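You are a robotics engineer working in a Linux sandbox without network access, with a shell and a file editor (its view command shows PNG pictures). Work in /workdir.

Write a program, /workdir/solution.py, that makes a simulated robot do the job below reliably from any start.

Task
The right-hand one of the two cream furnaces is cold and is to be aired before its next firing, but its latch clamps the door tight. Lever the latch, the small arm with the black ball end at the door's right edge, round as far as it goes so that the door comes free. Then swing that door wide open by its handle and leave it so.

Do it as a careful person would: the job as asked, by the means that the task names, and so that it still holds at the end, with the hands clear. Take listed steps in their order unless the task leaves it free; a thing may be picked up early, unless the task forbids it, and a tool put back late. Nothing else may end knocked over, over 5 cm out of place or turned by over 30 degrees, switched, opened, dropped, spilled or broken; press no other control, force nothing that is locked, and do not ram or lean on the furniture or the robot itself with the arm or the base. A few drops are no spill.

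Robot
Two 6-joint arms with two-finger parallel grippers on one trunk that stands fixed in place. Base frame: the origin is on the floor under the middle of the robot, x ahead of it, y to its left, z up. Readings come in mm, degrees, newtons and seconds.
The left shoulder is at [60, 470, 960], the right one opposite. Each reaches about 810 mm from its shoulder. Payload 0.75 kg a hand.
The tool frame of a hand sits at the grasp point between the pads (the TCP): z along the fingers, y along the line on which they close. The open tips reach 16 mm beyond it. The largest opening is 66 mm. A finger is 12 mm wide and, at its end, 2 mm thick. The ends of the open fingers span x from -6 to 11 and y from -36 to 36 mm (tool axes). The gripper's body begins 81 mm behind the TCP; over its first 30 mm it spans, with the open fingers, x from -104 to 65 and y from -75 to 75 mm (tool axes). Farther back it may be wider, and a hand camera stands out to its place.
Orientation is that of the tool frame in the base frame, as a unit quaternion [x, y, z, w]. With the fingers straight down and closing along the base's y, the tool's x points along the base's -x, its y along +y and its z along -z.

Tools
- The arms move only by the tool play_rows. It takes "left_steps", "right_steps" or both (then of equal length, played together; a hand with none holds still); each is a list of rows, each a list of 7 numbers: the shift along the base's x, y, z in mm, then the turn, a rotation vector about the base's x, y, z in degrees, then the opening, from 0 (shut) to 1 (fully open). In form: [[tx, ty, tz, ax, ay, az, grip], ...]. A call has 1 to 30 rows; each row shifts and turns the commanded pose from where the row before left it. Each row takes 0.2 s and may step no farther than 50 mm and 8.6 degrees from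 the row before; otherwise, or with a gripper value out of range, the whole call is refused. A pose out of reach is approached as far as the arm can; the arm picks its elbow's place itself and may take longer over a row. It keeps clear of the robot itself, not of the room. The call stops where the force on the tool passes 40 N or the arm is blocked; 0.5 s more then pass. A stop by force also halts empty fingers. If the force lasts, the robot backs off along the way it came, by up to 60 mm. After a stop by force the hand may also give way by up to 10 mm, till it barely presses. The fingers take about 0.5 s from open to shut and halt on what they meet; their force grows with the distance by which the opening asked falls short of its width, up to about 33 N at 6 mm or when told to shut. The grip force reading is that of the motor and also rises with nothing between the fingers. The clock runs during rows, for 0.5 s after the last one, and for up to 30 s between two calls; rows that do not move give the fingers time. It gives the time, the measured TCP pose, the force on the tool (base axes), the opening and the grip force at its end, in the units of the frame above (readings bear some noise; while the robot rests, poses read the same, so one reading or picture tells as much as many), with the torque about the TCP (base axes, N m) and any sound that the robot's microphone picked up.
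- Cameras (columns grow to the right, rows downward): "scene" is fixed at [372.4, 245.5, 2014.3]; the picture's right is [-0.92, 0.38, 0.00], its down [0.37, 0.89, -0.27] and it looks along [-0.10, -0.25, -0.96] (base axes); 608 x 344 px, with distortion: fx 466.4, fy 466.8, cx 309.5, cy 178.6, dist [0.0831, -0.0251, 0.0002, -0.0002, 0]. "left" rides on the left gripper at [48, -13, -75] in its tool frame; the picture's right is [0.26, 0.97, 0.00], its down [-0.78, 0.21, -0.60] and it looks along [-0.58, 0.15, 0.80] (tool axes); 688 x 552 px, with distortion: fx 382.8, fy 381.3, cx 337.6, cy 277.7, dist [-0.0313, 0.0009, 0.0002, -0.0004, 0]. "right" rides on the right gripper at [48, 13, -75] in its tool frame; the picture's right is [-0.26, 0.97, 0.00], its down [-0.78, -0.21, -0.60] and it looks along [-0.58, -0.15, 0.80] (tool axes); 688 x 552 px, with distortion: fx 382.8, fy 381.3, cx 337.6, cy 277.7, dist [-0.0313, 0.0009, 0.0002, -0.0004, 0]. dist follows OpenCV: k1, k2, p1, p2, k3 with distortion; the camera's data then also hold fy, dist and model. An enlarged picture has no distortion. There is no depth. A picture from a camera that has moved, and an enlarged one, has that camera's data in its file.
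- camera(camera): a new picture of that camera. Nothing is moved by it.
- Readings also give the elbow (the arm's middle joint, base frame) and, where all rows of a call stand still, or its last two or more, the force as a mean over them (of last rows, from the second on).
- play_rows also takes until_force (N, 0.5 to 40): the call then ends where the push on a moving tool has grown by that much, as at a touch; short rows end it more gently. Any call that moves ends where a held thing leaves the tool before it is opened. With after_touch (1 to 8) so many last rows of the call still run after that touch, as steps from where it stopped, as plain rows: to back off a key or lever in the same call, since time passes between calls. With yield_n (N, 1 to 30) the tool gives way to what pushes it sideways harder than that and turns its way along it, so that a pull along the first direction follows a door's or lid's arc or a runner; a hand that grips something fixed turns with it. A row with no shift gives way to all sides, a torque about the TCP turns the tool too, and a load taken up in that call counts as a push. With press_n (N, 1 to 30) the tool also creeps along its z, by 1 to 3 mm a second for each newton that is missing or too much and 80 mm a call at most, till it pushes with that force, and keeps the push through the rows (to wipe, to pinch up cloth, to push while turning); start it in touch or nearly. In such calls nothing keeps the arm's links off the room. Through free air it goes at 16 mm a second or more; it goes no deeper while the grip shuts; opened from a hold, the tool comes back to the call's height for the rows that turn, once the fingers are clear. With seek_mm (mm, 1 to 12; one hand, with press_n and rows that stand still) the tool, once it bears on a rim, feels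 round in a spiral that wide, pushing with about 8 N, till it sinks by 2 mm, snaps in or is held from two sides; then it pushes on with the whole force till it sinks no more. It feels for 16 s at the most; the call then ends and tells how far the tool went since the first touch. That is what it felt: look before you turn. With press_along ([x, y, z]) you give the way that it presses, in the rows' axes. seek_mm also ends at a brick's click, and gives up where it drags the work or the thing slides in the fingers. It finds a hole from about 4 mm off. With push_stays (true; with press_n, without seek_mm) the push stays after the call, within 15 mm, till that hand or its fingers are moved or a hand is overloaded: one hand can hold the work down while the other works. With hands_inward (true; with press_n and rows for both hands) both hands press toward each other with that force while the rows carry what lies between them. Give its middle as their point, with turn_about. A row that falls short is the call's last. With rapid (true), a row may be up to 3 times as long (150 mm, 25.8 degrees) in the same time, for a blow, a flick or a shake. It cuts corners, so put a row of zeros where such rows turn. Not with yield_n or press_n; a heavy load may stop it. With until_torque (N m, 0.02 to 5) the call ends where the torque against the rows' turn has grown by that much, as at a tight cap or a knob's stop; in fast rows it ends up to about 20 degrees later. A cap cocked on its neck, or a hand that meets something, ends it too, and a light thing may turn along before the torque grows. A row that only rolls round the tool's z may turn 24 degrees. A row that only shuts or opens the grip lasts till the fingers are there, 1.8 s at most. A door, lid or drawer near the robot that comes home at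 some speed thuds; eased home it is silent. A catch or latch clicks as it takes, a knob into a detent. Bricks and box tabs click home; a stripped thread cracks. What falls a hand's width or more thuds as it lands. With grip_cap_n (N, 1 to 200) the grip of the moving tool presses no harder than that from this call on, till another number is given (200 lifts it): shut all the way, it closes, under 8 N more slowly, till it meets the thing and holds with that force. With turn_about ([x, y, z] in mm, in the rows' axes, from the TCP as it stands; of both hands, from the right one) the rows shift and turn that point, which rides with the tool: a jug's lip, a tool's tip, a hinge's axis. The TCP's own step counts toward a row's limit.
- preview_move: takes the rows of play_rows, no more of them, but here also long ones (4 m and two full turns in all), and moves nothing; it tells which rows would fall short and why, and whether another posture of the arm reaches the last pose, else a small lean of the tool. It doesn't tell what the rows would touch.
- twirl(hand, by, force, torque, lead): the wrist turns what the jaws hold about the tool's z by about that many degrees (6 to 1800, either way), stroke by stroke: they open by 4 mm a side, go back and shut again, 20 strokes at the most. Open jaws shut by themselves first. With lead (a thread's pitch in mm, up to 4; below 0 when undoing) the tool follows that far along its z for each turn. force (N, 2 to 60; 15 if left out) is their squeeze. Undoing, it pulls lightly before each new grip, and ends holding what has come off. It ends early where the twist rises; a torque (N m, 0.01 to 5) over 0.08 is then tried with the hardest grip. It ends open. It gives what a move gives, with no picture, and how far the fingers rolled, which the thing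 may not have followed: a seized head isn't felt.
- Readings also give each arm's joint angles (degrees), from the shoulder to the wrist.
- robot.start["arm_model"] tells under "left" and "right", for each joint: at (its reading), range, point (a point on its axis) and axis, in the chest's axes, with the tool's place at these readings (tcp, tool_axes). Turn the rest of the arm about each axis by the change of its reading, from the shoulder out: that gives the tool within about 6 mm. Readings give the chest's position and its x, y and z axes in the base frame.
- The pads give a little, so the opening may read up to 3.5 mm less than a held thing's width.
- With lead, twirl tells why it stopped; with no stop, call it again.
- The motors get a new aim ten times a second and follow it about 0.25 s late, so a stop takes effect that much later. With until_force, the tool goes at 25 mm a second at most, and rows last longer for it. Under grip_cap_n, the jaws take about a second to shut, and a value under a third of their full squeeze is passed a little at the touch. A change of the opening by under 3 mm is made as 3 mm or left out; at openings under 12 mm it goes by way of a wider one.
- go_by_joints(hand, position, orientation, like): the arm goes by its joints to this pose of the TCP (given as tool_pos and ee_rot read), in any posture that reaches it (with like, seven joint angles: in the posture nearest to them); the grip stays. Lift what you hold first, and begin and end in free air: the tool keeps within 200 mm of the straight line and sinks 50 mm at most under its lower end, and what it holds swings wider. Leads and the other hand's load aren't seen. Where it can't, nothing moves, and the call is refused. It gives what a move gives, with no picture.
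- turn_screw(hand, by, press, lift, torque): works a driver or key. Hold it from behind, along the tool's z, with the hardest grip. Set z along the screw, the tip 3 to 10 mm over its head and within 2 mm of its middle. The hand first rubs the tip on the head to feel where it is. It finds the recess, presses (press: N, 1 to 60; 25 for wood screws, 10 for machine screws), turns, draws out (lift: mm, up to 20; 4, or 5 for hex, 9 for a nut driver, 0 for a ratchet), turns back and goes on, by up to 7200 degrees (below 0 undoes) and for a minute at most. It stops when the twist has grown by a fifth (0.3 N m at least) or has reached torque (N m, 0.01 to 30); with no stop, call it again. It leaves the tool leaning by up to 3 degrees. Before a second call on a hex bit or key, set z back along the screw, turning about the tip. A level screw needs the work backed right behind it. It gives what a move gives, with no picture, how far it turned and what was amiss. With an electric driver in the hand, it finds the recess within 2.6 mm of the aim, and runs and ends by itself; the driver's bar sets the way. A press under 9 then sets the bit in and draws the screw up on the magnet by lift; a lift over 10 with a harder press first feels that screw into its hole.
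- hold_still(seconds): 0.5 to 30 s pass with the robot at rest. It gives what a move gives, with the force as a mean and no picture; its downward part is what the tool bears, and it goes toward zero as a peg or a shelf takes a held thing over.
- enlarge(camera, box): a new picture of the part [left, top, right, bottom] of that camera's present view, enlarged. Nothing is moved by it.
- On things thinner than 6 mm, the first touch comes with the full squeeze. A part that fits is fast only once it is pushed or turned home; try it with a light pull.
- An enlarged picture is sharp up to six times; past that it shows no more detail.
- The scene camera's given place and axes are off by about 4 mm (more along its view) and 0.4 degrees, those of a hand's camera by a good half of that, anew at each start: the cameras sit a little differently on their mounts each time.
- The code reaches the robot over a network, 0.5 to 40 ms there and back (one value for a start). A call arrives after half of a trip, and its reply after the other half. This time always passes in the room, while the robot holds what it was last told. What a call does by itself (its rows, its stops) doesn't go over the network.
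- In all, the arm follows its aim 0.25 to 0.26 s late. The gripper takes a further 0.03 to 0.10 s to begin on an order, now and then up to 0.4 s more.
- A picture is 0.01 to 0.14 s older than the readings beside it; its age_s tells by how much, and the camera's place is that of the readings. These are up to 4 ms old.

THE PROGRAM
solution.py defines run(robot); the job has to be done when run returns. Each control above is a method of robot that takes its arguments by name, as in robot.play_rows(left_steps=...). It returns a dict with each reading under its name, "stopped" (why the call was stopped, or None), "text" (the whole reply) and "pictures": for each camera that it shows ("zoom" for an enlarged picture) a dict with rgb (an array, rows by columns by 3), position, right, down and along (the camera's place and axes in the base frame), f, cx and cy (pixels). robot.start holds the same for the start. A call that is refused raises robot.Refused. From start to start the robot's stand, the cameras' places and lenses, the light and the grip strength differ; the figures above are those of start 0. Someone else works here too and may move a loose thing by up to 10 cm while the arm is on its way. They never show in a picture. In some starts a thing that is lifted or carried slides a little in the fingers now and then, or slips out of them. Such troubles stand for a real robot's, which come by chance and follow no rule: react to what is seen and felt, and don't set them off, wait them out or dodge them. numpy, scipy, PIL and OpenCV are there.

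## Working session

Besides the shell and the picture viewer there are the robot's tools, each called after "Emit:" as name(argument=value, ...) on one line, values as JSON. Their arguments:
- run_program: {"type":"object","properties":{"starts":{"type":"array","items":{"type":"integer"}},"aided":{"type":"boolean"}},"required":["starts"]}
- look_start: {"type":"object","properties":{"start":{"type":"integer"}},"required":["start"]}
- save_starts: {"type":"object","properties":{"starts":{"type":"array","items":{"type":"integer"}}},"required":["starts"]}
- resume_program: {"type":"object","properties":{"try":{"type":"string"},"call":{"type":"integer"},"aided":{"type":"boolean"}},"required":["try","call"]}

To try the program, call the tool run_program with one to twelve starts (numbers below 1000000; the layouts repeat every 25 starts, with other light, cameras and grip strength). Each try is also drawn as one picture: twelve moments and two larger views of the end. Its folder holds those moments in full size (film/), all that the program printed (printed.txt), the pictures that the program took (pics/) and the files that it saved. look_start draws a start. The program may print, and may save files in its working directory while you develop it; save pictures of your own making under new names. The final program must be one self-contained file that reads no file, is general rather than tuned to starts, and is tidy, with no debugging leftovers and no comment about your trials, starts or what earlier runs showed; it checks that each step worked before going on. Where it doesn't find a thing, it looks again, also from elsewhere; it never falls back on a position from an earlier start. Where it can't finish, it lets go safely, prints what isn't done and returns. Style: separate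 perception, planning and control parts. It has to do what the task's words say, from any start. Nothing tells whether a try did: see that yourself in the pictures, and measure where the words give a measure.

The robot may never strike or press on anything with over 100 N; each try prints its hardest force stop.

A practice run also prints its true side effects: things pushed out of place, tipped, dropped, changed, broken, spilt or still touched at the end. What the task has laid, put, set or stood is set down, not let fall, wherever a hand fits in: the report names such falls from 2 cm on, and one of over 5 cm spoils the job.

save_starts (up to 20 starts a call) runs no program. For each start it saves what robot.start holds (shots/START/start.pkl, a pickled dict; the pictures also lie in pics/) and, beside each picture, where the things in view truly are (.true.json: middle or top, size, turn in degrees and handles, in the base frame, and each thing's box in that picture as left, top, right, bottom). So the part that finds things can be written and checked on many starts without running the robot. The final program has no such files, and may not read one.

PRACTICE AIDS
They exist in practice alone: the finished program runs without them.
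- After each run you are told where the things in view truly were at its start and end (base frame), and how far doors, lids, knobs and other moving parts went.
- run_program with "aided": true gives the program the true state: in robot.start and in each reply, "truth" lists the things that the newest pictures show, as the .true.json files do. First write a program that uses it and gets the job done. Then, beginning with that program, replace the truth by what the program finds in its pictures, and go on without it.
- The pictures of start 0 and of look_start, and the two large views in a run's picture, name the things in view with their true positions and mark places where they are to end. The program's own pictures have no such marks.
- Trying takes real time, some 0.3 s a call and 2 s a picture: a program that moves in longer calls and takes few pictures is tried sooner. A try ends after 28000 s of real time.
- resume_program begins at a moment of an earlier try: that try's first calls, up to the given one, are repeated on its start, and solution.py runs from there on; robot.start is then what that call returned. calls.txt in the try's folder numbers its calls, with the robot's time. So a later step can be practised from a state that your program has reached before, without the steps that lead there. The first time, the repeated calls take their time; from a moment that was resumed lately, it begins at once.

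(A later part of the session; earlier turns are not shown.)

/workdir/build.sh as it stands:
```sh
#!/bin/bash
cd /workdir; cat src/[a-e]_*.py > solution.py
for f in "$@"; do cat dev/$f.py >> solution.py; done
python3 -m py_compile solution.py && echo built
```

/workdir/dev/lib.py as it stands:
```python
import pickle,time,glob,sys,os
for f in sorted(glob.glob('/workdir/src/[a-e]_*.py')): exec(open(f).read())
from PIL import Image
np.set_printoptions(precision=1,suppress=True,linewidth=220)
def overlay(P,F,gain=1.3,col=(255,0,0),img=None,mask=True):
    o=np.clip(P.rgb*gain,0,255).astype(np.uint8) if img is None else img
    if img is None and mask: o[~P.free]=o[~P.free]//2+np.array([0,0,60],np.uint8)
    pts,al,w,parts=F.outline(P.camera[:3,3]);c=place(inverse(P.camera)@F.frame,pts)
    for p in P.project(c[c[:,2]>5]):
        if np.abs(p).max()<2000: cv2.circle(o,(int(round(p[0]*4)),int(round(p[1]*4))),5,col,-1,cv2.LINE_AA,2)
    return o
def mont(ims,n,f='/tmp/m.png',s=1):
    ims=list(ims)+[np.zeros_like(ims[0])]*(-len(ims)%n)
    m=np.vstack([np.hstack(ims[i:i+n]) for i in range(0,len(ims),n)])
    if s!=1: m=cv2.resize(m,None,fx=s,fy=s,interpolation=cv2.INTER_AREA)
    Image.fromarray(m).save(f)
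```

```bash
cd /workdir && cat src/e_job.py
```

```text
# ----------------------------------------------------------------------------- the job

SEARCH_POSES = [[((240, -330, 1110), -35), ((190, -270, 1110), 0)],
                [((250, -560, 1130), -45), ((220, -420, 1080), -10), ((190, -150, 1080), -10)],
                [((170, -10, 1110), 0)]]
HANDOVER = 28.0
LATCH_DONE = LATCH_TRAVEL - 6


class Job:
    """The steps of the job, each with its check by sight."""

    def __init__(self, robot):
        self.survey = Survey()
        self.left, self.right = (Arm(robot, hand, self.survey) for hand in ("left", "right"))
        self.furnace = None
        self.holding = None

    def room(self, arm):
        other = self.right if arm is self.left else self.left
        return Room(arm.hand, self.furnace, other.joints, arm.offsets, arm.refused)

    def travel(self, arm, goal):
        for _ in range(4):
            if all(arm.go(waypoint) for waypoint in route(self.room(arm), arm.joints, goal, max(arm.opening, arm.gap))):
                return
        raise Failed(f"the {arm.hand} arm refuses to go where it is needed")

    def rest(self, arm):
        self.travel(arm, resting(self.room(arm)))
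        arm.set_opening(FULL_GAP)

    def release(self, gap, back):
        arm, self.holding = self.holding, None
        arm.let_go(gap, back)

    def note(self, arm, seen):
        """Add a sighting to the survey; returns it as seen with the arm's new corrections."""
        from_tool = inverse(arm.tool) @ seen.frame
        self.survey.add(arm.hand, arm.read_joints, from_tool)
        self.furnace = Furnace(self.survey.frame, seen.door, seen.latch)
        return Furnace(arm.tool @ from_tool, seen.door, seen.latch, seen.match)

    def look(self, arm, door_doubt=KNOWN, latch_doubt=KNOWN):
        """The furnace as this hand's camera sees it now, or None."""
        picture = arm.picture()
        place_doubt, turn_doubt = (5, 1.5) if self.survey.count(arm.hand) else (12, 3.5)
        for factor in (1, 2):
            doubt = factor * np.array([place_doubt] * 3 + [turn_doubt] * 3 + [factor * door_doubt, latch_doubt])
            seen = fit_furnace(picture, self.furnace, arm.tool[:3, 3], doubt, 700 * factor)
            if seen.match > FAIR_MATCH:
                return self.note(arm, seen) if seen.door < 1 else seen
        return None

    def look_from(self, arm, places, wanted=1, **doubts):
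        """Go from viewpoint to viewpoint until enough of them have shown the furnace; returns the last sighting."""
        for joints in places[:wanted + 3]:
            self.travel(arm, joints)
            arm.set_opening(FULL_GAP)
            seen = self.look(arm, **doubts)
            wanted -= seen is not None
            if not wanted:
                return seen
        raise Failed(f"the {arm.hand} camera does not make out the furnace")

    def look_around(self, arm, parts, wanted=1, **doubts):
        return self.look_from(arm, overviews(self.room(arm), arm.view, parts), wanted, **doubts)

    def find_furnace(self):
        """Draw both arms in, then find the right-hand furnace with the right camera."""
        self.furnace = None
        self.survey.forget()
        for arm in (self.left, self.right):
            if not (arm.go(np.concatenate([arm.joints[:1], REST[1:5], arm.joints[5:]])) and arm.go(REST)):
                self.rest(arm)
        arm, found = self.right, []
        for group in SEARCH_POSES:
            for position, heading in group:
                self.travel(arm, easiest(self.room(arm), aim(position, heading, 20, -90), arm.joints, 20))
                found += [(furnace, arm.read_joints, arm.tool) for furnace in furnaces_in(arm.picture())]
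            if found:
                break
        else:
            raise Failed("no furnace is in sight")
        rightmost = min(furnace.frame[1, 3] for furnace, _, _ in found)
        for furnace, joints, tool in found:
            if furnace.frame[1, 3] < rightmost + 200:
                self.survey.add(arm.hand, joints, inverse(tool) @ furnace.frame)
        self.furnace = Furnace(self.survey.frame)

    def furnace_is_there(self):
        """Confirm the furnace with the left camera, which also surveys that arm."""
        if self.furnace is None:
            return False
        self.look_around(self.left, ALL_PARTS, wanted=2)
        self.rest(self.left)
        return True

    def take_ball(self):
        """Centre the fingers on the ball by sight and shut them; returns the furnace as seen."""
        arm = self.right
        standoff, roll = plan_latch(self.room(arm), self.furnace.latch)
        self.travel(arm, standoff)
        seen = self.look(arm) or self.furnace
        self.holding = arm
        for back in (30, 0, 0, 0, 0, 0, 0):
            ball = find_ball(arm.picture(), seen.ball())
            if ball is not None:
                seen = Furnace(pose(ball - seen.ball()) @ seen.frame, seen.door, seen.latch)
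            if not back and (np.abs(place(inverse(arm.tool), seen.ball()) - PAD_MIDDLE) < (2, 4, 3)).all():
                break
            arm.nudge(latch_grip(seen, seen.latch, back, roll), 0.9)
        arm.set_opening(0)
        if not 27 < arm.gap < 38:
            raise Failed("the fingers miss the ball")
        return seen

    def free_latch(self):
        self.furnace.latch = lever_latch(self.right, self.take_ball())
        self.release(FULL_GAP, STANDOFF)

    def latch_is_round(self):
        """Measure the latch's angle from in front of its axis, or else from elsewhere."""
        arm = self.right
        front = self.furnace.frame @ aim(LATCH_AXIS + (-STANDOFF - 30, 10, 0), 0, 5, -90)
        self.travel(arm, easiest(self.room(arm), front, arm.joints, 15))
        seen = self.look(arm, latch_doubt=25) or self.look_around(arm, (DOOR, BALL), latch_doubt=30)
        return seen.latch > LATCH_DONE

    def take_handle(self, arm, swing):
        """Bring the fingers round the handle by sight and shut them; returns the furnace as seen."""
        seen = self.look_from(arm, lookouts(self.room(arm), arm.view, swing), door_doubt=2 if self.furnace.door > 1 else KNOWN)
        arm.set_opening(HANDLE_GAP)
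        self.travel(arm, swing.standoff)
        self.holding = arm
        if arm.settle(swing.grip(seen, seen.door, 25)) and arm.settle(swing.grip(seen, seen.door)):
            arm.set_opening(0)
        if not EMPTY_GAP < arm.gap < 16:
            raise Failed("the fingers miss the handle")
        return seen

    def pull_door(self, arm, limit):
        """Swing the door toward a limit with one hand, hold after hold, while a further hold is worth taking."""
        for _ in range(3):
            swing = plan_swing(self.room(arm), limit)
            if swing is None:
                break
            self.furnace.door = swing_door(arm, self.take_handle(arm, swing), swing)
            self.release(RELEASE_GAP, BACK_OFF)
        self.rest(arm)

    def open_door(self):
        """The right hand pulls the door ajar, and the left one swings it wide."""
        if self.furnace.door < HANDOVER / 2:
            self.pull_door(self.right, HANDOVER)
        if self.furnace.door > HANDOVER / 2:
            self.pull_door(self.left, DOOR_TRAVEL)

    def door_is_wide_open(self):
        self.furnace.door = max(self.look_around(self.right, DOOR_PARTS, door_doubt=4).door, 0)
        self.rest(self.right)
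        return self.furnace.door > WIDE_OPEN

    def withdraw(self):
        """Let go and draw the arms in, as far as that is safe."""
        try:
            if self.holding:
                self.release(min(self.holding.gap + 14, FULL_GAP), BACK_OFF)
            self.rest(self.right)
            self.rest(self.left)
        except Failed as failure:
            print(f"The arms stay where they are: {failure}.")

    def attempt(self, step):
        """Do a step and return its result; if it fails, withdraw and return None."""
        try:
            return step()
        except Failed as failure:
            print(f"Setback: {failure}.")
            self.withdraw()
            return None

    def achieve(self, step, check, tries):
        """Do a step, anew from where things stand, until its check shows that it has worked."""
        for _ in range(tries):
            self.attempt(step)
            if self.attempt(check):
                return True
        return False


def run(robot):
    job = Job(robot)
    stages = [(job.find_furnace, job.furnace_is_there, 2, "the right-hand furnace is not found"),
              (job.free_latch, job.latch_is_round, 7, "the latch is not levered round"),
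              (job.open_door, job.door_is_wide_open, 5, "the door is not swung wide open")]
    for index, (step, check, tries, _) in enumerate(stages):
        if not job.achieve(step, check, tries):
            job.withdraw()
            print(f"Not done: {', '.join(stage[-1] for stage in stages[index:])}.")
            return
    print(f"Done: the latch is at {job.furnace.latch:.0f} degrees and the door stands open at {job.furnace.door:.0f}.")
```

```bash
cd /workdir && cat src/b_perc.py
```

```text
# ----------------------------------------------------------------------------- perception

DIRECTIONS = 12
LABEL_CHANNEL = DIRECTIONS
SURE_MATCH, FAIR_MATCH = 0.68, 0.55
KNOWN = 0.01
BODY, DOOR, LABEL, BALL = ALL_PARTS = range(4)
DOOR_PARTS = (DOOR, LABEL)
LABEL_FACE = [(-30, -108.3, -112), (-30, -24.2, -112), (-30, -24.2, -35.8), (-30, -108.3, -35.8)]
DOOR_FACE = [(-26.5, -354.5, -113), (-26.5, -18, -113), (-26.5, -18, 129), (-26.5, -354.5, 129)]
DOOR_BACK = [(22, -18, -113), (22, -355.5, -113), (22, -355.5, 125), (22, -18, 125)]
BODY_FRONT = [(33.3, y, z) for y, z in ((-412.2, 211.8), (-412.2, -183.6), (-399.6, -277), (-352.2, -277),
                                        (-327.7, -183.6), (-52.7, -183.6), (-28.3, -277), (19.1, -277),
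                                        (31.9, -183.6), (31.9, 211.8), (-412.2, 211.8))]
LATCH_BLOCK = [(9, -413.3, -33), (9, -386.4, -33), (9, -386.4, 52), (9, -413.3, 52), (9, -413.3, -33)]


def samples(lines, spacing):
    """Points along polylines, with the line's direction at each."""
    points, along = [], []
    for line in lines:
        for a, b in zip(np.array(line[:-1], float), np.array(line[1:], float)):
            count = max(2, int(np.linalg.norm(b - a) / spacing))
            points += list(a + np.outer((np.arange(count) + 0.5) / count, b - a))
            along += [unit(b - a)] * count
    return np.array(points), np.array(along)


def hidden(eye, points, box):
    """Whether a box stands between the eye and each point."""
    low, high = np.array(box[0]) + 7, np.array(box[1]) - 7
    ends = (np.stack([low, high])[:, None] - eye) / (points - eye + 1e-9)
    enter, leave = ends.min(0).max(1), ends.max(0).min(1)
    return (enter < leave) & (enter < 1) & (leave > 0)


class Picture:
    """A hand camera's picture, with maps of the distance to its edges."""

    def __init__(self, data, read_tool, tool, gap):
        axes = Rotation.from_matrix(np.array([data["right"], data["down"], data["along"]]).T).as_matrix()
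        self.mount = inverse(read_tool) @ pose(data["position"], axes)
        self.camera, self.tool = tool @ self.mount, tool
        self.focal, self.centre = np.array([data["f"], data.get("fy", data["f"])]), np.array([data["cx"], data["cy"]])
        matrix = np.array([[self.focal[0], 0, self.centre[0]], [0, self.focal[1], self.centre[1]], [0, 0, 1]])
        self.rgb = cv2.undistort(np.ascontiguousarray(data["rgb"]), matrix, np.array(data.get("dist", np.zeros(5)), float))
        self.grey = cv2.GaussianBlur(self.rgb.astype(np.float32).mean(2), (0, 0), 0.8)
        self.free = self.beside_fingers(gap)
        self.maps = None

    def project(self, points):
        """Pixels of points given in the camera's frame."""
        return points[..., :2] / np.maximum(points[..., 2:], 1e-3) * self.focal + self.centre

    def rays(self, pixels):
        return unit(np.concatenate([(pixels - self.centre) / self.focal, np.ones(pixels.shape[:-1] + (1,))], -1))

    def beside_fingers(self, gap):
        free = np.zeros(self.grey.shape, np.uint8)
        free[6:-6, 6:-6] = 1
        for side in (-1, 1):
            corners = [(x, side * (gap / 2 + y), z) for xs, ys, z in (((-7, 11), (0, 4), 17), ((-22, 14), (0, 46), -62))
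                       for x in xs for y in ys]
            outline = self.project(place(inverse(self.mount), corners))
            cv2.fillConvexPoly(free, cv2.convexHull(outline.round().astype(np.int32)), 0)
        return cv2.erode(free, np.ones((9, 9), np.uint8)) > 0

    def shows(self, points):
        """Whether points given in the camera's frame fall in the picture, beside the fingers."""
        pixels = np.clip(self.project(points), 0, np.array(self.grey.shape[::-1]) - 1).astype(int)
        return self.free[pixels[..., 1], pixels[..., 0]]

    def edges(self):
        """For each direction, where a straight edge of that direction runs."""
        rows, columns = np.mgrid[-16:17, -16:17]
        angles = np.arange(DIRECTIONS) * np.pi / DIRECTIONS
        strengths = []
        for angle in angles:
            along = columns * np.cos(angle) + rows * np.sin(angle)
            across = rows * np.cos(angle) - columns * np.sin(angle)
            kernel = across * np.exp(-across ** 2 / 4 - along ** 2 / 90)
            strengths.append(np.abs(cv2.filter2D(self.grey, -1, kernel / np.abs(kernel).sum())))
        strongest = np.max(strengths, 0)
        floor = np.maximum(5.5 * np.median(np.array(strengths)[:, self.free]), 0.65 * strongest)
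        found = []
        for angle, strength in zip(angles, strengths):
            step = (int(round(np.cos(angle))), -int(round(np.sin(angle))))
            crest = (strength >= np.roll(strength, step, (0, 1))) & (strength >= np.roll(strength, np.negative(step), (0, 1)))
            found.append(crest & (strength > floor) & self.free)
        return found

    def label_outline(self):
        red, green, blue = cv2.GaussianBlur(self.rgb.astype(np.float32), (0, 0), 1).transpose(2, 0, 1) + 4
        yellow = ((blue < 0.58 * green) & (green > 0.68 * red) & (green < 1.1 * red) & (green > 35)).astype(np.uint8)
        contours = cv2.findContours(yellow, cv2.RETR_EXTERNAL, cv2.CHAIN_APPROX_SIMPLE)[0]
        hulls = [cv2.convexHull(contour) for contour in contours if cv2.contourArea(contour) > 150]
        return cv2.polylines(np.zeros_like(yellow), hulls, True, 1) > 0

    def distances(self, pixels, channels):
        """Distance from each pixel to the nearest edge of its channel; NaN where nothing can be seen."""
        if self.maps is None:
            self.maps = np.array([cv2.distanceTransform((~mask).astype(np.uint8), cv2.DIST_L2, 3)
                                  for mask in self.edges() + [self.label_outline()]])
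            self.maps[:, ~self.free] = np.nan
        pixels = np.clip(pixels + 0.5, 0, np.array(self.grey.shape[::-1]) - 1).astype(int)
        return self.maps[channels, pixels[..., 1], pixels[..., 0]]


def measure_ball(picture, centre, spread=0.4):
    """Fit the ball's outline near a guess in the camera's frame: its centre and the share of the outline found."""
    random = np.random.default_rng(0)
    around = np.linspace(0, 2 * np.pi, 72, endpoint=False)[:, None, None]
    for width in (spread, 0.2):
        axis, size = unit(centre), np.arcsin(min(BALL_RADIUS / np.linalg.norm(centre), 0.6))
        side = unit(np.cross(axis, Y))
        cone = size * np.linspace(1 - width, 1 + width, 61)[:, None]
        rays = axis * np.cos(cone) + (np.cos(around) * side + np.sin(around) * np.cross(axis, side)) * np.sin(cone)
        levels = map_coordinates(picture.grey, picture.project(rays).transpose(2, 0, 1)[::-1], order=1, mode="nearest")
        rim = rays[np.arange(len(rays)), np.gradient(levels, axis=1).argmax(1)]
        triples = rim[random.random((200, len(rim))).argsort(1)[:, :3]]
        normals = unit(np.cross(triples[:, 1] - triples[:, 0], triples[:, 2] - triples[:, 0]))
        angles = np.arccos(np.clip(np.abs(normals @ rim.T), 0, 1))
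        own = np.arccos(np.clip(np.abs((normals * triples[:, 0]).sum(1)), 0, 1))
        agree = np.abs(angles - own[:, None]) < max(0.8 / picture.focal[0], 0.025 * size)
        agree = agree[agree.sum(1).argmax()]
        plane = np.linalg.lstsq(rim[agree], np.ones(agree.sum()), rcond=None)[0]
        centre = unit(plane) * BALL_RADIUS / np.sqrt(max(1 - 1 / (plane @ plane), 1e-6))
    return centre, agree.mean()


def darkness(picture, radius):
    """How much darker a disc of that radius is than its surroundings, at each pixel."""
    reach = int(1.5 * radius)
    distance = np.hypot(*np.mgrid[-reach:reach + 1, -reach:reach + 1]) / radius
    ring, disc = (distance > 1.1) & (distance < 1.45), distance < 0.9
    return cv2.filter2D(np.log(picture.grey + 10), -1, ring / ring.sum() - disc / disc.sum())


def find_ball(picture, guess):
    """The ball's place near where it is expected, or None."""
    centre = place(inverse(picture.camera), guess)
    radius = BALL_RADIUS / np.linalg.norm(centre) * picture.focal[0]
    rows, columns = np.indices(picture.grey.shape)
    column, row = picture.project(centre)
    score = np.where(np.hypot(columns - column, rows - row) < 1.8 * radius + 15, darkness(picture, radius), -np.inf)
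    pixel = np.array(np.unravel_index(score.argmax(), score.shape)[::-1], float)
    found, share = measure_ball(picture, picture.rays(pixel) * np.linalg.norm(centre))
    return place(picture.camera, found) if share > 0.5 and np.linalg.norm(found - centre) < 45 else None


def all_balls(picture):
    """Places of all dark round things that could be a latch's ball."""
    balls = []
    for radius in (8, 11, 15, 20, 27, 36, 48):
        score = darkness(picture, radius)
        peaks = (score >= cv2.dilate(score, np.ones((2 * radius + 1,) * 2, np.uint8))) & (score > 0.5) & picture.free
        for pixel in np.argwhere(peaks)[:, ::-1].astype(float):
            centre, share = measure_ball(picture, picture.rays(pixel) * BALL_RADIUS / radius * picture.focal[0])
            ball = place(picture.camera, centre)
            if share > 0.55 and np.linalg.norm(centre) < 900 and all(np.linalg.norm(ball - b) > 60 for b in balls):
                balls.append(ball)
    return balls


class Furnace:
    """Where a furnace stands, and how far its door and its latch are turned."""

    def __init__(self, frame, door=0.0, latch=0.0, match=0.0):
        self.frame, self.door, self.latch, self.match = frame, door, latch, match

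    def ball(self):
        return place(self.frame, ball_at(self.latch))

    def outline(self, eye):
        """The edges seen from a place: points, directions, weights and the part that each belongs to."""
        eye = place(inverse(self.frame), eye)
        door = door_frame(self.door)
        bar, upright = samples([[HANDLE - 24 * Z, HANDLE + 24 * Z]], 6)
        rim = 4 * unit(np.cross(HANDLE - place(inverse(door), eye), Z))
        sight = unit(ball_at(self.latch) - eye)
        spokes = turn(sight, np.arange(0, 360, 20.0))[:, :3, :3] @ unit(np.cross(sight, Z))
        groups = [(*samples([BODY_FRONT], 14), 1, BODY), (*samples([LATCH_BLOCK], 10), 1, BODY),
                  (*samples([DOOR_FACE + DOOR_FACE[:1], DOOR_BACK], 10), 1, DOOR),
                  (*samples([[DOOR_FACE[0], DOOR_BACK[1]], [DOOR_FACE[3], DOOR_BACK[2]]], 10), 1, DOOR),
                  (bar + rim, upright, 1.5, DOOR), (bar - rim, upright, 1.5, DOOR),
                  (*samples([LABEL_FACE + LABEL_FACE[:1]], 12), 2, LABEL),
                  (ball_at(self.latch) + BALL_RADIUS * spokes, np.cross(sight, spokes), 2, BALL)]
        points, along = (np.concatenate([group[i] for group in groups]) for i in (0, 1))
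        weights, parts = (np.concatenate([np.full(len(group[0]), group[i]) for group in groups]) for i in (2, 3))
        swings = np.isin(parts, DOOR_PARTS)
        points[swings], along[swings] = place(door, points[swings]), place(door, along[swings])
        seen = ~hidden(place(inverse(door), eye), place(inverse(door), points), LEAF_BOX)
        seen &= ~hidden(eye, points, BODY_BOX)
        return points[seen], along[seen], weights[seen], parts[seen]


def fit_furnace(picture, guess, pivot, doubt, count=700, rounds=22):
    """Fit the furnace's edges to a picture by a narrowing random search round a guess.

    doubt gives the guess's standard errors: shift (3), turn about the pivot (3), door and latch.
    """
    random, doubt = np.random.default_rng(0), np.array(doubt, float)
    to_camera = inverse(picture.camera)

    def frames(change):
        return pose(pivot + change[..., :3]) @ turn(change[..., 3:6]) @ pose(-pivot) @ guess.frame

    def furnace(change):
        return Furnace(frames(change), guess.door + change[6], guess.latch + change[7])

    def misses(middle, changes):
        now = furnace(middle)
        points, along, weights, parts = now.outline(picture.camera[:3, 3])
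        ends = picture.project(place(to_camera @ now.frame, np.stack([points, points + along])))
        slope = np.arctan2(*(ends[1] - ends[0]).T[::-1])
        channels = np.where(parts == LABEL, LABEL_CHANNEL, np.round(slope / np.pi * DIRECTIONS).astype(int) % DIRECTIONS)
        body = to_camera @ frames(changes)
        door = body @ door_frame(changes[:, 6] - middle[6])
        ball = body @ pose(ball_at(guess.latch + changes[:, 7]) - ball_at(now.latch))
        seen = np.concatenate([place(frame, points[parts == part]) for part, frame in zip(ALL_PARTS, (body, door, door, ball))], 1)
        return picture.distances(picture.project(seen), channels), weights

    def costs(middle, trials, reach):
        distances, weights = misses(middle * doubt, trials * doubt)
        return np.nan_to_num(distances / (distances + reach), nan=0.55) @ weights + 0.7 * (trials ** 2).sum(1)

    middle, spread = np.zeros(8), np.eye(8)
    for reach in np.geomspace(20, 2, rounds):
        trials = random.multivariate_normal(middle, spread, count)
        best = trials[costs(middle, trials, reach).argsort()[:count // 12]]
        spread = 0.75 * (best - middle).T @ (best - middle) / len(best) + 0.25 * spread
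        middle = best.mean(0)
    found = furnace(middle * doubt)
    distances, weights = misses(middle * doubt, (middle * doubt)[None])
    found.match = (distances[0] < 2.5) @ weights / max(np.isfinite(distances[0]) @ weights, 80)
    return found


def furnaces_in(picture):
    """All furnaces with a shut door that a picture shows."""
    found = []
    for ball in all_balls(picture):
        if 900 < ball[2] < 1250:
            guess = Furnace(pose(ball - ball_at(0)))
            found.append(fit_furnace(picture, guess, ball, (12, 12, 12, 3, 3, 6, KNOWN, KNOWN)))
    return [furnace for furnace in found if furnace.match > SURE_MATCH]


class Survey:
    """Works out the furnace's place and the errors of the joint readings from all sightings together."""

    OFFSET_DOUBT = np.array([1.5, 0.7, 0.7, 2, 1.5, 4])

    def __init__(self):
        self.forget()

    def forget(self):
        self.sightings = []
        self.offsets = {"left": np.zeros(6), "right": np.zeros(6)}
        self.frame = None

    def add(self, hand, read_joints, furnace_from_tool):
        self.sightings.append((hand, read_joints, furnace_from_tool))
        first = tool_pose(hand, read_joints) @ furnace_from_tool
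        origin = pose(first[:3, 3]) if self.frame is None else self.frame

        def unpack(values):
            return {"left": values[:6], "right": values[6:12]}, origin @ pose(values[12:15]) @ turn(Z, values[15])

        def errors(values):
            offsets, frame = unpack(values)
            out = [values[:6] / self.OFFSET_DOUBT, values[6:12] / self.OFFSET_DOUBT]
            for side, joints, seen in self.sightings:
                error = seen @ inverse(frame) @ tool_pose(side, joints + offsets[side])
                out += [error[:3, 3] / 3.5, turn_of(error) / 0.5]
            return np.concatenate(out)

        start = np.concatenate([self.offsets["left"], self.offsets["right"], np.zeros(4)])
        self.offsets, self.frame = unpack(least_squares(errors, start, loss="soft_l1", f_scale=1.5).x)

    def count(self, hand):
        return sum(side == hand for side, _, _ in self.sightings)
```

```bash
cd /workdir && cat dev/hooks.py dev/explore5.py dev/sum.py; ls dev runs
```

```text
# ---- development hooks
import pickle as _pk, time as _tm
Furnace.handle=lambda s: place(s.frame@door_frame(s.door),HANDLE)
np.set_printoptions(precision=1,suppress=True,linewidth=250)
_out=open('out.txt','w');_S=dict(n=0,tag='')
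def dbg(*a): print(*a,file=_out);_out.flush()
def _truth(r):
    T={t['name']:t for t in r.get('truth',[])}
    return 'L',T.get('right furnace latch',{}).get('now'),'D',T.get('right furnace door',{}).get('now')
_acc=Arm.accept
def _accept(s,r,c):
    ok=_acc(s,r,c);h=s.hand
    dbg(' ',h[0],_S['tag'],'t',r['clock'],'p',s.tool[:3,3],'lag',c[:3,3]-s.read_tool[:3,3],'F',r[h+'_contact_force'],'gap',s.gap,'q',s.read_joints.round(),*_truth(r),'STOP '+r['stopped'][:150] if r['stopped'] else '');_S['tag']=''
    if 'short' in r['text']: dbg('     TEXT STOP',[l[:160] for l in r['text'].split('\n') if 'short' in l][:2])
    return ok
Arm.accept=_accept
_push=Arm.push
def _p(s,t,f,*a):
    _S['tag']='push%.1f'%np.linalg.norm(f);return _push(s,t,f,*a)
Arm.push=_p
_fit=fit_furnace
def fit_furnace(P,guess,pivot,doubt,*a,**k):
    F=_fit(P,guess,pivot,doubt,*a,**k)
    if F.match>0.55 or doubt[0]!=12 or doubt[5]!=6:
        _S['n']+=1;n=_S['n']
        dbg('FIT',n,'match %.2f door %.1f latch %.1f'%(F.match,F.door,F.latch),'guess %.1f %.1f'%(guess.door,guess.latch),'dhandle',F.handle()-guess.handle(),'drot',turn_of(F.frame@inverse(guess.frame)),'at',F.frame[:3,3])
        o=np.clip(P.rgb*1.3,0,255).astype(np.uint8);pts=F.outline(P.camera[:3,3])[0];c=place(inverse(P.camera)@F.frame,pts)
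        for p in P.project(c[c[:,2]>5]):
            if np.abs(p).max()<2000: cv2.circle(o,(int(round(p[0]*4)),int(round(p[1]*4))),5,(255,0,0),-1,cv2.LINE_AA,2)
        cv2.putText(o,'%d m%.2f d%.1f l%.1f'%(n,F.match,F.door,F.latch),(10,540),0,.8,(0,255,0),2);cv2.imwrite('fit%02d.jpg'%n,o[...,::-1])
        m=P.maps;P.maps=None;g=P.grey;P.grey=None;_pk.dump((P.__dict__,guess.__dict__,pivot,doubt,F.__dict__),open('fit%02d.pkl'%n,'wb'));P.maps=m;P.grey=g
    return F
_fb=find_ball
def find_ball(P,g):
    b=_fb(P,g);dbg('BALL',None if b is None else place(inverse(P.tool),b),'moved',None if b is None else b-g);return b
def _wrap(cls,name):
    f=getattr(cls,name)
    def g(s,*a,**k):
        dbg('>>',name,*[x.hand if isinstance(x,Arm) else (x.angles[[0,-1]],x.pitch,x.roll,np.array(x.slants)[[0,-1]]) if isinstance(x,Swing) else x for x in a])
        r=f(s,*a,**k)
        if name in('furnace_is_there','latch_is_round','pull_door','door_is_wide_open'): dbg('<<',name,s.furnace.frame[:3,3],turn_of(s.furnace.frame),s.furnace.door,s.furnace.latch,s.survey.offsets)
        return r
    setattr(cls,name,g)
for _n in ('furnace_is_there','free_latch','take_ball','latch_is_round','take_handle','pull_door','release','rest','look_around','withdraw','door_is_wide_open'): _wrap(Job,_n)

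_lg=Arm.let_go
def _letgo(s,*a):
    P=s.picture();_S['n']+=1;cv2.imwrite('fit%02d.jpg'%_S['n'],np.clip(P.rgb*1.4,0,255).astype(np.uint8)[...,::-1]);dbg('HELD',_S['n'])
    if s.gap>20: find_ball(P,s.tool[:3,3])
    return _lg(s,*a)
Arm.let_go=_letgo
exec(open('/workdir/dev/lib.py').read())
def loadP(f):
    d,g,pv,db,F=pickle.load(open(f,'rb'));P=Picture.__new__(Picture);P.__dict__=d;P.grey=P.rgb.mean(2);return P
PL=loadP('runs/025_start2/fit14.pkl')
rng=np.random.default_rng(int(sys.argv[1]));XY=dict(C=(396,295),A=(596,245),B=(546,245),D=(596,195))
for name in sys.argv[2]:
  d0=27.5;xy=XY[name]+rng.normal(size=2)*4;z=1064+rng.normal()*3;q=REST;off=rng.normal(size=6)*(1.3,.5,.5,4,1.7,3);line=f'{name} {xy} {off}'
  try:
    while d0<109:
      F=Furnace(shift(*xy,z),d0,120);room=Room('left',F,REST,off,[])
      S=plan_swing(room,110)
      if S is None: break
      line+=' | %.0f p%d r%d s%d>%d'%(S.angles[-1],S.pitch,S.roll,*np.array(S.slants)[[0,-1]])
      L=lookouts(room,PL,S);l=L[0];r=route(room,q,l,20 if d0>40 else 66);r2=route(room,l,S.standoff,32)
      line+=' L%d %d+%d'%(len(L),len(r),len(r2))
      q=S.standoff
      for a in S.angles: q=nearest_posture('left',S.grip(F,a),q)
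      q=nearest_posture('left',S.grip(F,a,BACK_OFF),q)
      d0=S.angles[-1]
    F=Furnace(shift(*xy,z),d0,120);room=Room('left',F,REST,off,[]);line+=' home%d'%len(route(room,q,resting(room),20))
  except Exception as e: line+=' FAIL '+repr(e)
  print(line,flush=True)
import sys,re
for d in sys.argv[1:]:
    out=[];pg=66;pD=pL=None;push=[];
    def flush():
        if push: out.append('[%d pushes max %.0f -> L%s D%s]'%(len(push),max(push),pL,pD));push.clear()
    for l in open(d+'/out.txt'):
        m=re.match(r'FIT (\d+) match (\S+) door (\S+) latch (\S+) guess (\S+) (\S+) dhandle \[([^]]*)\]',l)
        if m:
            flush();n,ma,do,la,gd,gl,dh=m.groups();e=sum(float(x)**2 for x in dh.split())**.5
            out.append('#%s m%s e%.0f'%(n,ma[1:],e)+(' d%s(g%s)'%(do,gd) if float(gd)>1 else '')+(' l%s(g%s)'%(la,gl) if abs(float(la)-float(gl))>.15 else ''));continue
        if l.startswith('BALL None'): out.append('NOBALL')
        if l.startswith('>> take_handle'): flush();out.append('\n  hold '+re.sub(r'np.float64|array|[()\[\] ]+',' ',l[15:]).replace(' ,',',').strip().replace('  ',' '))
        if l.startswith('>> withdraw'): out.append('WITHDRAW')
        if 'TEXT' in l: out.append('SHORT')
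        m=re.match(r'\s+([lr]) (push\S+)? ?t (\S+) .* gap (\S+) q .* L (\S+) D (\S+) ?(STOP.*)?',l)
        if m:
            h,pu,t,g,L,D,st=m.groups();g=float(g)
            if pu and pu!='push0.0' or pu and push: push.append(float(pu[4:]))
            else:
                flush()
                if D!='None' and pD not in(None,'None') and abs(float(D)-float(pD))>.25: out.append('door %s>%s@%s'%(pD,D,t))
                if L!='None' and pL not in(None,'None') and abs(float(L)-float(pL))>1.5: out.append('latch %s>%s@%s'%(pL,L,t))
                if g<pg-10 and (g<17 or pg>60 and abs(g-32)<5 and float(pL or 0)<114 if pL!='None' else False): out.append('gap%.1f'%g)
            if st: out.append('STOP'+(re.search(r'at (\d+) N',st).group(1) if re.search(r'at (\d+) N',st) else st[:60]))
            pg=g
            if D!='None': pD=D
            if L!='None': pL=L
    print(d.split('/')[-1],*out)
dev:
ba.pkl
ba.py
brief.sh
ctl.py
dims.py
ex1.py
ex2.py
ex3.py
explore.py
explore2.py
explore3.py
explore4.py
explore5.py
explore6.py
explore7.py
fits.py
hooks.py
kin.py
lat.py
latchonly.py
lib.py
prev.py
prevfit.py
prevfit2.py
prevfit3.py
quiet.py
rect.py
scan.py
selfc.py
selfc2.py
selfc3.py
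showhull.py
showhull2.py
stiff.py
stiff2.py
sum.py
tri.py
vis.py

runs:
002_start1
004_start9
005_start9
006_start9
007_start1
008_start2
008_start9
009_start2
009_start9
010_start2
010_start3
010_start5
010_start7
011_start3
012_start3
013_start2
013_start3
014_start3
015_start3
016_start3
017_start3
018_start3
019_start3
020_start3
021_start3
022_start3
023_start1
023_start2
024_start2
025_start2
026_start2
027_start19
027_start2
027_start5
027_start8
028_start11
028_start15
028_start19
028_start2
028_start4
028_start6
029_start0
029_start10
029_start13
029_start17
029_start20
029_start22
029_start24
029_start4
```

```bash
cd /workdir && ./build.sh hooks && python3 dev/explore5.py 5 CCCCCC 2>&1 | tail
```

```text
built
C [392.8 289.7] [ 0.5  0.6  0.1 -2.2 -1.3  2.2] | 82 p40 r0 s3>30 L8 2+1 | 99 p55 r180 s-21>-33 L12 2+1 home1
C [402.5 296.1] [-1.2  0.8  0.1 -6.9 -0.1 -3.5] | 98 p40 r0 s-3>-42 L8 2+1 home2
C [393.5 293. ] [ 0.7 -0.  -0.3  1.6  1.4 -4.9] | 85 p40 r0 s3>42 L8 2+1 | 97 p55 r180 s-27>-39 L7 2+1 home1
C [395.  291.1] [-1.7  0.  -0.  -1.2 -1.8 -1.2] | 77 p40 r0 s3>3 L8 2+1 | 99 p55 r180 s-21>-36 L16 2+1 home1
C [391.6 289.6] [-1.4  0.6  0.4 -8.   0.5 -3.3] | 99 p40 r0 s-3>-39 L8 2+1 home1
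C [396.1 295.2] [-0.3 -0.1  0.5 -4.7  1.3 -3.3] | 98 p40 r0 s-3>-42 L8 2+1 home1
```

Emit:
run_program(starts=[17,15,27,33,42,44], aided=true)

```text
start 17: the program ran to its end; ended at 233 s after 198 calls; force stops 0; side effects: none; picture: runs/030_start17/film.png
truly, at the start (base frame, mm): right furnace latch middle [352.0, -81.0, 1066.0], turned to -0.0 degrees (shut 0.0, open 120.0); right furnace door middle [396.0, 108.0, 1073.0], turned to 0.0 degrees (shut 0.0, open 110.0); left furnace latch middle [352.0, 453.0, 1066.0], turned to -0.0 degrees (shut 0.0, open 120.0); left furnace door middle [396.0, 642.0, 1073.0], turned to 0.0 degrees (shut 0.0, open 110.0); right furnace controller start key middle [481.0, 208.0, 1342.0], slid to -0.0 (shut 0.0, open 3.0); right furnace controller stop key middle [481.0, 175.0, 1342.0], slid to -0.0 (shut 0.0, open 3.0)
truly, at the end (base frame, mm): right furnace latch middle [352.0, -114.0, 1085.0], turned to 120.0 degrees (shut 0.0, open 120.0); right furnace door middle [209.0, 308.0, 1073.0], turned to 94.1 degrees (shut 0.0, open 110.0)
truly, parts that move: right furnace latch turns from 0 (shut) to 120 (open) degrees: -0 at the start, -0 to 120 on the way, 120 at the end; right furnace door turns from 0 (shut) to 110 (open) degrees: 0 at the start, 0 to 94.2 on the way, 94.1 at the end; left furnace latch turns from 0 (shut) to 120 (open) degrees: -0 at the start, -0 to -0 on the way, -0 at the end; left furnace door turns from 0 (shut) to 110 (open) degrees: 0 at the start, 0 to 0 on the way, 0 at the end; right furnace controller start key slides from 0 (shut) to 3 (open) mm: -0 at the start, -0 to -0 on the way, -0 at the end; right furnace controller stop key slides from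 0 (shut) to 3 (open) mm: -0 at the start, -0 to -0 on the way, -0 at the end; right furnace controller heat dial turns from 0 (shut) to 120 (open) degrees: 0 at the start, 0 to 0 on the way, 0 at the end; right furnace controller power switch turns from 0 (shut) to 24 (open) degrees: 24 at the start, 24 to 24 on the way, 24 at the end
Done: the latch is at 120 degrees and the door stands open at 96.

start 15: the program ran to its end; ended at 191 s after 159 calls; force stops 0; side effects: none; picture: runs/030_start15/film.png
truly, at the start (base frame, mm): right furnace latch middle [352.0, -81.0, 1066.0], turned to -0.0 degrees (shut 0.0, open 120.0); right furnace door middle [396.0, 108.0, 1073.0], turned to 0.0 degrees (shut 0.0, open 110.0); left furnace latch middle [352.0, 453.0, 1066.0], turned to -0.0 degrees (shut 0.0, open 120.0); left furnace door middle [396.0, 642.0, 1073.0], turned to 0.0 degrees (shut 0.0, open 110.0); left furnace controller power switch middle [483.0, 499.0, 1367.0], turned to 24.0 degrees (shut 0.0, open 24.0); left furnace controller heat dial middle [474.0, 599.0, 1366.0], turned to 0.0 degrees (shut 0.0, open 120.0); left furnace controller stop key middle [481.0, 709.0, 1342.0], slid to -0.0 (shut 0.0, open 3.0); right furnace controller start key middle [481.0, 208.0, 1342.0], slid to -0.0 (shut 0.0, open 3.0); left furnace controller start key middle [481.0, 742.0, 1342.0], slid to -0.0 (shut 0.0, open 3.0); right furnace controller stop key middle [481.0, 175.0, 1342.0], slid to -0.0 (shut 0.0, open 3.0); left furnace controller middle [644.0, 634.0, 1360.0], turned -90.0 degrees
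truly, at the end (base frame, mm): right furnace latch middle [352.0, -114.0, 1085.0], turned to 120.0 degrees (shut 0.0, open 120.0); right furnace door middle [210.0, 313.0, 1073.0], turned to 95.6 degrees (shut 0.0, open 110.0); left furnace latch middle [352.0, 453.0, 1066.0], turned to -0.0 degrees (shut 0.0, open 120.0); left furnace door middle [396.0, 642.0, 1073.0], turned to 0.0 degrees (shut 0.0, open 110.0); left furnace controller power switch middle [483.0, 499.0, 1367.0], turned to 24.0 degrees (shut 0.0, open 24.0); left furnace controller heat dial middle [474.0, 599.0, 1366.0], turned to 0.0 degrees (shut 0.0, open 120.0); left furnace controller stop key middle [481.0, 709.0, 1342.0], slid to -0.0 (shut 0.0, open 3.0)
truly, parts that move: right furnace latch turns from 0 (shut) to 120 (open) degrees: -0 at the start, -0 to 120 on the way, 120 at the end; right furnace door turns from 0 (shut) to 110 (open) degrees: 0 at the start, 0 to 95.6 on the way, 95.6 at the end; left furnace latch turns from 0 (shut) to 120 (open) degrees: -0 at the start, -0 to -0 on the way, -0 at the end; left furnace door turns from 0 (shut) to 110 (open) degrees: 0 at the start, 0 to 0 on the way, 0 at the end; left furnace controller power switch turns from 0 (shut) to 24 (open) degrees: 24 at the start, 24 to 24 on the way, 24 at the end; left furnace controller heat dial turns from 0 (shut) to 120 (open) degrees: 0 at the start, 0 to 0 on the way, 0 at the end; left furnace controller stop key slides from 0 (shut) to 3 (open) mm: -0 at the start, -0 to -0 on the way, -0 at the end; right furnace controller start key slides from 0 (shut) to 3 (open) mm: -0 at the start, -0 to -0 on the way, -0 at the end
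Done: the latch is at 119 degrees and the door stands open at 94.

start 27: the program ran to its end; ended at 214 s after 179 calls; force stops 0; side effects: none; picture: runs/030_start27/film.png
truly, at the start (base frame, mm): right furnace latch middle [352.0, -81.0, 1066.0], turned to -0.0 degrees (shut 0.0, open 120.0); right furnace door middle [396.0, 108.0, 1073.0], turned to 0.0 degrees (shut 0.0, open 110.0); left furnace latch middle [352.0, 453.0, 1066.0], turned to -0.0 degrees (shut 0.0, open 120.0); left furnace door middle [396.0, 642.0, 1073.0], turned to 0.0 degrees (shut 0.0, open 110.0); left furnace controller middle [644.0, 634.0, 1360.0], turned -90.0 degrees
truly, at the end (base frame, mm): right furnace latch middle [352.0, -114.0, 1085.0], turned to 120.0 degrees (shut 0.0, open 120.0); right furnace door middle [211.0, 322.0, 1073.0], turned to 98.1 degrees (shut 0.0, open 110.0); left furnace latch middle [352.0, 453.0, 1066.0], turned to -0.0 degrees (shut 0.0, open 120.0); left furnace door middle [396.0, 642.0, 1073.0], turned to 0.0 degrees (shut 0.0, open 110.0)
truly, parts that move: right furnace latch turns from 0 (shut) to 120 (open) degrees: -0 at the start, -0 to 120 on the way, 120 at the end; right furnace door turns from 0 (shut) to 110 (open) degrees: 0 at the start, 0 to 98.1 on the way, 98.1 at the end; left furnace latch turns from 0 (shut) to 120 (open) degrees: -0 at the start, -0 to -0 on the way, -0 at the end; left furnace door turns from 0 (shut) to 110 (open) degrees: 0 at the start, 0 to 0 on the way, 0 at the end; right furnace controller start key slides from 0 (shut) to 3 (open) mm: -0 at the start, -0 to -0 on the way, -0 at the end; right furnace controller stop key slides from 0 (shut) to 3 (open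) mm: -0 at the start, -0 to -0 on the way, -0 at the end; right furnace controller heat dial turns from 0 (shut) to 120 (open) degrees: 0 at the start, 0 to 0 on the way, 0 at the end; left furnace controller stop key slides from 0 (shut) to 3 (open) mm: -0 at the start, -0 to -0 on the way, -0 at the end
Done: the latch is at 121 degrees and the door stands open at 97.

start 33: the program ran to its end; ended at 218 s after 183 calls; force stops 0; side effects: none; picture: runs/030_start33/film.png
truly, at the start (base frame, mm): right furnace latch middle [352.0, -81.0, 1066.0], turned to -0.0 degrees (shut 0.0, open 120.0); right furnace door middle [396.0, 108.0, 1073.0], turned to 0.0 degrees (shut 0.0, open 110.0); right furnace controller stop key middle [481.0, 175.0, 1342.0], slid to -0.0 (shut 0.0, open 3.0); right furnace controller start key middle [481.0, 208.0, 1342.0], slid to -0.0 (shut 0.0, open 3.0); right furnace controller heat dial middle [474.0, 65.0, 1366.0], turned to 0.0 degrees (shut 0.0, open 120.0); right furnace controller power switch middle [483.0, -35.0, 1367.0], turned to 24.0 degrees (shut 0.0, open 24.0); left furnace latch middle [352.0, 453.0, 1066.0], turned to -0.0 degrees (shut 0.0, open 120.0); right furnace controller middle [644.0, 100.0, 1360.0], turned -90.0 degrees
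truly, at the end (base frame, mm): right furnace latch middle [352.0, -114.0, 1085.0], turned to 120.0 degrees (shut 0.0, open 120.0); right furnace door middle [210.0, 317.0, 1073.0], turned to 96.7 degrees (shut 0.0, open 110.0); left furnace latch middle [352.0, 453.0, 1066.0], turned to -0.0 degrees (shut 0.0, open 120.0); left furnace door middle [396.0, 642.0, 1073.0], turned to 0.0 degrees (shut 0.0, open 110.0); left furnace controller power switch middle [483.0, 499.0, 1367.0], turned to 24.0 degrees (shut 0.0, open 24.0)
truly, parts that move: right furnace latch turns from 0 (shut) to 120 (open) degrees: -0 at the start, -0 to 120 on the way, 120 at the end; right furnace door turns from 0 (shut) to 110 (open) degrees: 0 at the start, 0 to 96.8 on the way, 96.7 at the end; right furnace controller stop key slides from 0 (shut) to 3 (open) mm: -0 at the start, -0 to -0 on the way, -0 at the end; right furnace controller start key slides from 0 (shut) to 3 (open) mm: -0 at the start, -0 to -0 on the way, -0 at the end; right furnace controller heat dial turns from 0 (shut) to 120 (open) degrees: 0 at the start, 0 to 0 on the way, 0 at the end; right furnace controller power switch turns from 0 (shut) to 24 (open) degrees: 24 at the start, 24 to 24 on the way, 24 at the end; left furnace latch turns from 0 (shut) to 120 (open) degrees: -0 at the start, -0 to -0 on the way, -0 at the end; left furnace controller power switch turns from 0 (shut) to 24 (open) degrees: 24 at the start, 24 to 24 on the way, 24 at the end
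Done: the latch is at 121 degrees and the door stands open at 95.

start 42: the program ran to its end; ended at 221 s after 184 calls; force stops 0; side effects: none; picture: runs/030_start42/film.png
truly, at the start (base frame, mm): right furnace latch middle [352.0, -81.0, 1066.0], turned to -0.0 degrees (shut 0.0, open 120.0); right furnace door middle [396.0, 108.0, 1073.0], turned to 0.0 degrees (shut 0.0, open 110.0); right furnace controller stop key middle [481.0, 175.0, 1342.0], slid to -0.0 (shut 0.0, open 3.0); right furnace controller start key middle [481.0, 208.0, 1342.0], slid to -0.0 (shut 0.0, open 3.0); right furnace controller heat dial middle [474.0, 65.0, 1366.0], turned to 0.0 degrees (shut 0.0, open 120.0); right furnace controller power switch middle [483.0, -35.0, 1367.0], turned to 24.0 degrees (shut 0.0, open 24.0); left furnace latch middle [352.0, 453.0, 1066.0], turned to -0.0 degrees (shut 0.0, open 120.0); right furnace controller middle [644.0, 100.0, 1360.0], turned -90.0 degrees
truly, at the end (base frame, mm): right furnace latch middle [352.0, -114.0, 1085.0], turned to 120.0 degrees (shut 0.0, open 120.0); right furnace door middle [209.0, 310.0, 1073.0], turned to 94.7 degrees (shut 0.0, open 110.0); left furnace latch middle [352.0, 453.0, 1066.0], turned to -0.0 degrees (shut 0.0, open 120.0); left furnace door middle [396.0, 642.0, 1073.0], turned to 0.0 degrees (shut 0.0, open 110.0)
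truly, parts that move: right furnace latch turns from 0 (shut) to 120 (open) degrees: -0 at the start, -0 to 120 on the way, 120 at the end; right furnace door turns from 0 (shut) to 110 (open) degrees: 0 at the start, 0 to 94.8 on the way, 94.7 at the end; right furnace controller stop key slides from 0 (shut) to 3 (open) mm: -0 at the start, -0 to -0 on the way, -0 at the end; right furnace controller start key slides from 0 (shut) to 3 (open) mm: -0 at the start, -0 to -0 on the way, -0 at the end; right furnace controller heat dial turns from 0 (shut) to 120 (open) degrees: 0 at the start, 0 to 0 on the way, 0 at the end; right furnace controller power switch turns from 0 (shut) to 24 (open) degrees: 24 at the start, 24 to 24 on the way, 24 at the end; left furnace latch turns from 0 (shut) to 120 (open) degrees: -0 at the start, -0 to -0 on the way, -0 at the end; left furnace door turns from 0 (shut) to 110 (open) degrees: 0 at the start, 0 to 0 on the way, 0 at the end
Done: the latch is at 120 degrees and the door stands open at 96.

start 44: the program ran to its end; ended at 282 s after 252 calls; force stops 9, the hardest at 40 N; side effects: none; picture: runs/030_start44/film.png
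truly, at the start (base frame, mm): right furnace latch middle [352.0, -81.0, 1066.0], turned to -0.0 degrees (shut 0.0, open 120.0); right furnace door middle [396.0, 108.0, 1073.0], turned to 0.0 degrees (shut 0.0, open 110.0); left furnace latch middle [352.0, 453.0, 1066.0], turned to -0.0 degrees (shut 0.0, open 120.0); left furnace door middle [396.0, 642.0, 1073.0], turned to 0.0 degrees (shut 0.0, open 110.0); left furnace controller power switch middle [483.0, 499.0, 1367.0], turned to 24.0 degrees (shut 0.0, open 24.0); left furnace controller heat dial middle [474.0, 599.0, 1366.0], turned to 0.0 degrees (shut 0.0, open 120.0); left furnace controller stop key middle [481.0, 709.0, 1342.0], slid to -0.0 (shut 0.0, open 3.0); right furnace controller start key middle [481.0, 208.0, 1342.0], slid to -0.0 (shut 0.0, open 3.0); right furnace controller stop key middle [481.0, 175.0, 1342.0], slid to -0.0 (shut 0.0, open 3.0); left furnace controller middle [644.0, 634.0, 1360.0], turned -90.0 degrees
truly, at the end (base frame, mm): right furnace latch middle [352.0, -113.0, 1085.0], turned to 117.9 degrees (shut 0.0, open 120.0); right furnace door middle [210.0, 319.0, 1073.0], turned to 97.3 degrees (shut 0.0, open 110.0); left furnace latch middle [352.0, 453.0, 1066.0], turned to -0.0 degrees (shut 0.0, open 120.0); left furnace door middle [396.0, 642.0, 1073.0], turned to 0.0 degrees (shut 0.0, open 110.0); left furnace controller power switch middle [483.0, 499.0, 1367.0], turned to 24.0 degrees (shut 0.0, open 24.0); left furnace controller heat dial middle [474.0, 599.0, 1366.0], turned to 0.0 degrees (shut 0.0, open 120.0); left furnace controller stop key middle [481.0, 709.0, 1342.0], slid to -0.0 (shut 0.0, open 3.0)
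truly, parts that move: right furnace latch turns from 0 (shut) to 120 (open) degrees: -0 at the start, -0 to 117.9 on the way, 117.9 at the end; right furnace door turns from 0 (shut) to 110 (open) degrees: 0 at the start, 0 to 97.4 on the way, 97.3 at the end; left furnace latch turns from 0 (shut) to 120 (open) degrees: -0 at the start, -0 to -0 on the way, -0 at the end; left furnace door turns from 0 (shut) to 110 (open) degrees: 0 at the start, 0 to 0 on the way, 0 at the end; left furnace controller power switch turns from 0 (shut) to 24 (open) degrees: 24 at the start, 24 to 24 on the way, 24 at the end; left furnace controller heat dial turns from 0 (shut) to 120 (open) degrees: 0 at the start, 0 to 0 on the way, 0 at the end; left furnace controller stop key slides from 0 (shut) to 3 (open) mm: -0 at the start, -0 to -0 on the way, -0 at the end; right furnace controller start key slides from 0 (shut) to 3 (open) mm: -0 at the start, -0 to -0 on the way, -0 at the end
Done: the latch is at 119 degrees and the door stands open at 95.
```

```bash
cd /workdir && python3 dev/sum.py runs/030_*
```

```text
030_start15 #1 m.92 e1 #2 m.87 e24 #3 m.88 e24 #4 m.92 e13 gap30.4 [17 pushes max 16 -> L120.0 D0.0] #6 m.92 e1 l119.4(g121.8) 
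  hold right  -0., 28.,  20.0,  0.0,  0., 12. #7 m.91 e2 gap5.3 [11 pushes max 9 -> L120.0 D27.5] 
  hold left  27.3, 98.,  40.0,  0.0,  -6., -42. #9 m.77 e4 d27.5(g27.3) gap7.9 SHORT [20 pushes max 3 -> L120.0 D95.6] #11 m.89 e8 d93.8(g95.0)
030_start17 #1 m.92 e5 #2 m.98 e65 #3 m.86 e12 #4 m.92 e5 gap30.2 [21 pushes max 22 -> L120.0 D0.0] #6 m.90 e1 l119.8(g125.9) 
  hold right  -0., 28.,  20.0,  0.0,  0., 12. #7 m.88 e1 gap5.0 [10 pushes max 4 -> L120.0 D27.9] 
  hold left  27.4, 84.1,  40.0,  0.0,  3., 42. #9 m.82 e2 d27.3(g27.4) gap7.9 [17 pushes max 3 -> L120.0 D84.7] 
  hold left  84.1, 94.1,  55.0,  180.0,  -21., -36. #11 m.88 e4 d84.2(g84.1) gap7.9 [4 pushes max 3 -> L120.0 D94.1] #13 m.83 e7 d93.1(g93.4) #14 m.85 e15 d96.0(g93.1)
030_start27 #1 m.93 e5 #2 m.91 e31 #3 m.87 e13 #4 m.92 e10 gap31.3 [20 pushes max 21 -> L120.0 D0.0] #6 m.91 e1 l120.7(g119.6) 
  hold right  -0., 28.,  20.0,  0.0,  0., 12. #7 m.93 e2 gap7.6 [11 pushes max 9 -> L120.0 D27.2] 
  hold left  27.5, 83.2,  40.0,  0.0,  3., 36. #9 m.76 e4 d27.3(g27.5) gap7.8 [16 pushes max 3 -> L120.0 D82.4] 
  hold left  83., 98.,  55.0,  180.0,  -21., -36. #11 m.89 e8 d82.1(g83.0) gap7.1 [5 pushes max 3 -> L120.0 D98.1] #13 m.88 e5 d97.0(g97.6)
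030_start33 #1 m.92 e7 #2 m.92 e28 #3 m.92 e4 #4 m.92 e17 gap31.2 [21 pushes max 21 -> L120.0 D0.0] #6 m.90 e3 l120.9(g125.9) 
  hold right  -0., 28.,  20.0,  0.0,  0., 12. #7 m.92 e3 gap5.2 [10 pushes max 3 -> L120.0 D28.0] 
  hold left  27.5, 81.2,  40.0,  0.0,  3., 30. #9 m.80 e2 d27.7(g27.5) gap7.8 [16 pushes max 3 -> L120.0 D81.4] 
  hold left  80.7, 97.3,  55.0,  180.0,  -21., -30. #11 m.86 e3 d81.6(g80.7) gap7.8 [5 pushes max 3 -> L120.0 D96.7] #13 m.85 e10 d95.0(g96.8)
030_start42 #1 m.92 e4 #2 m.96 e66 #3 m.87 e6 #4 m.92 e4 gap30.4 [19 pushes max 14 -> L120.0 D0.0] #6 m.93 e3 l120.1(g123.4) 
  hold right  0., 28.,  20.0,  0.0,  0., 9. #7 m.89 e4 gap5.4 [11 pushes max 8 -> L120.0 D28.1] 
  hold left  27.6, 77.2,  40.0,  0.0,  0., 0. #9 m.78 e3 d27.9(g27.6) gap7.8 [15 pushes max 3 -> L120.0 D77.8] 
  hold left  77., 94.5,  55.0,  180.0,  -21., -36. #11 m.78 e3 d77.3(g77.0) gap7.6 [6 pushes max 3 -> L120.0 D94.7] #13 m.89 e13 d96.4(g94.0)
030_start44 #1 m.92 e12 #2 m.90 e17 #3 m.87 e12 #4 m.93 e14 gap33.5 STOP40 STOP40 STOP40 [19 pushes max 30 -> L64.7 D0.0] #6 m.90 e2 l64.8(g53.1) #7 m.88 e5 gap33.5 STOP40 STOP40 STOP40 [11 pushes max 23 -> L79.2 D0.0] #9 m.91 e1 l79.3(g74.7) #10 m.83 e4 gap33.5 STOP40 STOP40 STOP40 [17 pushes max 23 -> L117.9 D0.0] #12 m.90 e1 l119.3(g106.4) 
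  hold right  -0., 28.,  20.0,  0.0,  0., 12. #13 m.92 e4 gap7.8 [11 pushes max 6 -> L117.9 D26.9] 
  hold left  27.4, 85.1,  40.0,  0.0,  3., 42. #15 m.75 e4 d27.0(g27.4) door 26.9>26.4@206.2 gap7.8 [17 pushes max 3 -> L117.9 D84.0] 
  hold left  84.7, 98.3,  55.0,  180.0,  -24., -33. #17 m.84 e3 d84.3(g84.7) gap7.8 [5 pushes max 3 -> L117.9 D97.4] #19 m.90 e15 d95.4(g97.8)
```

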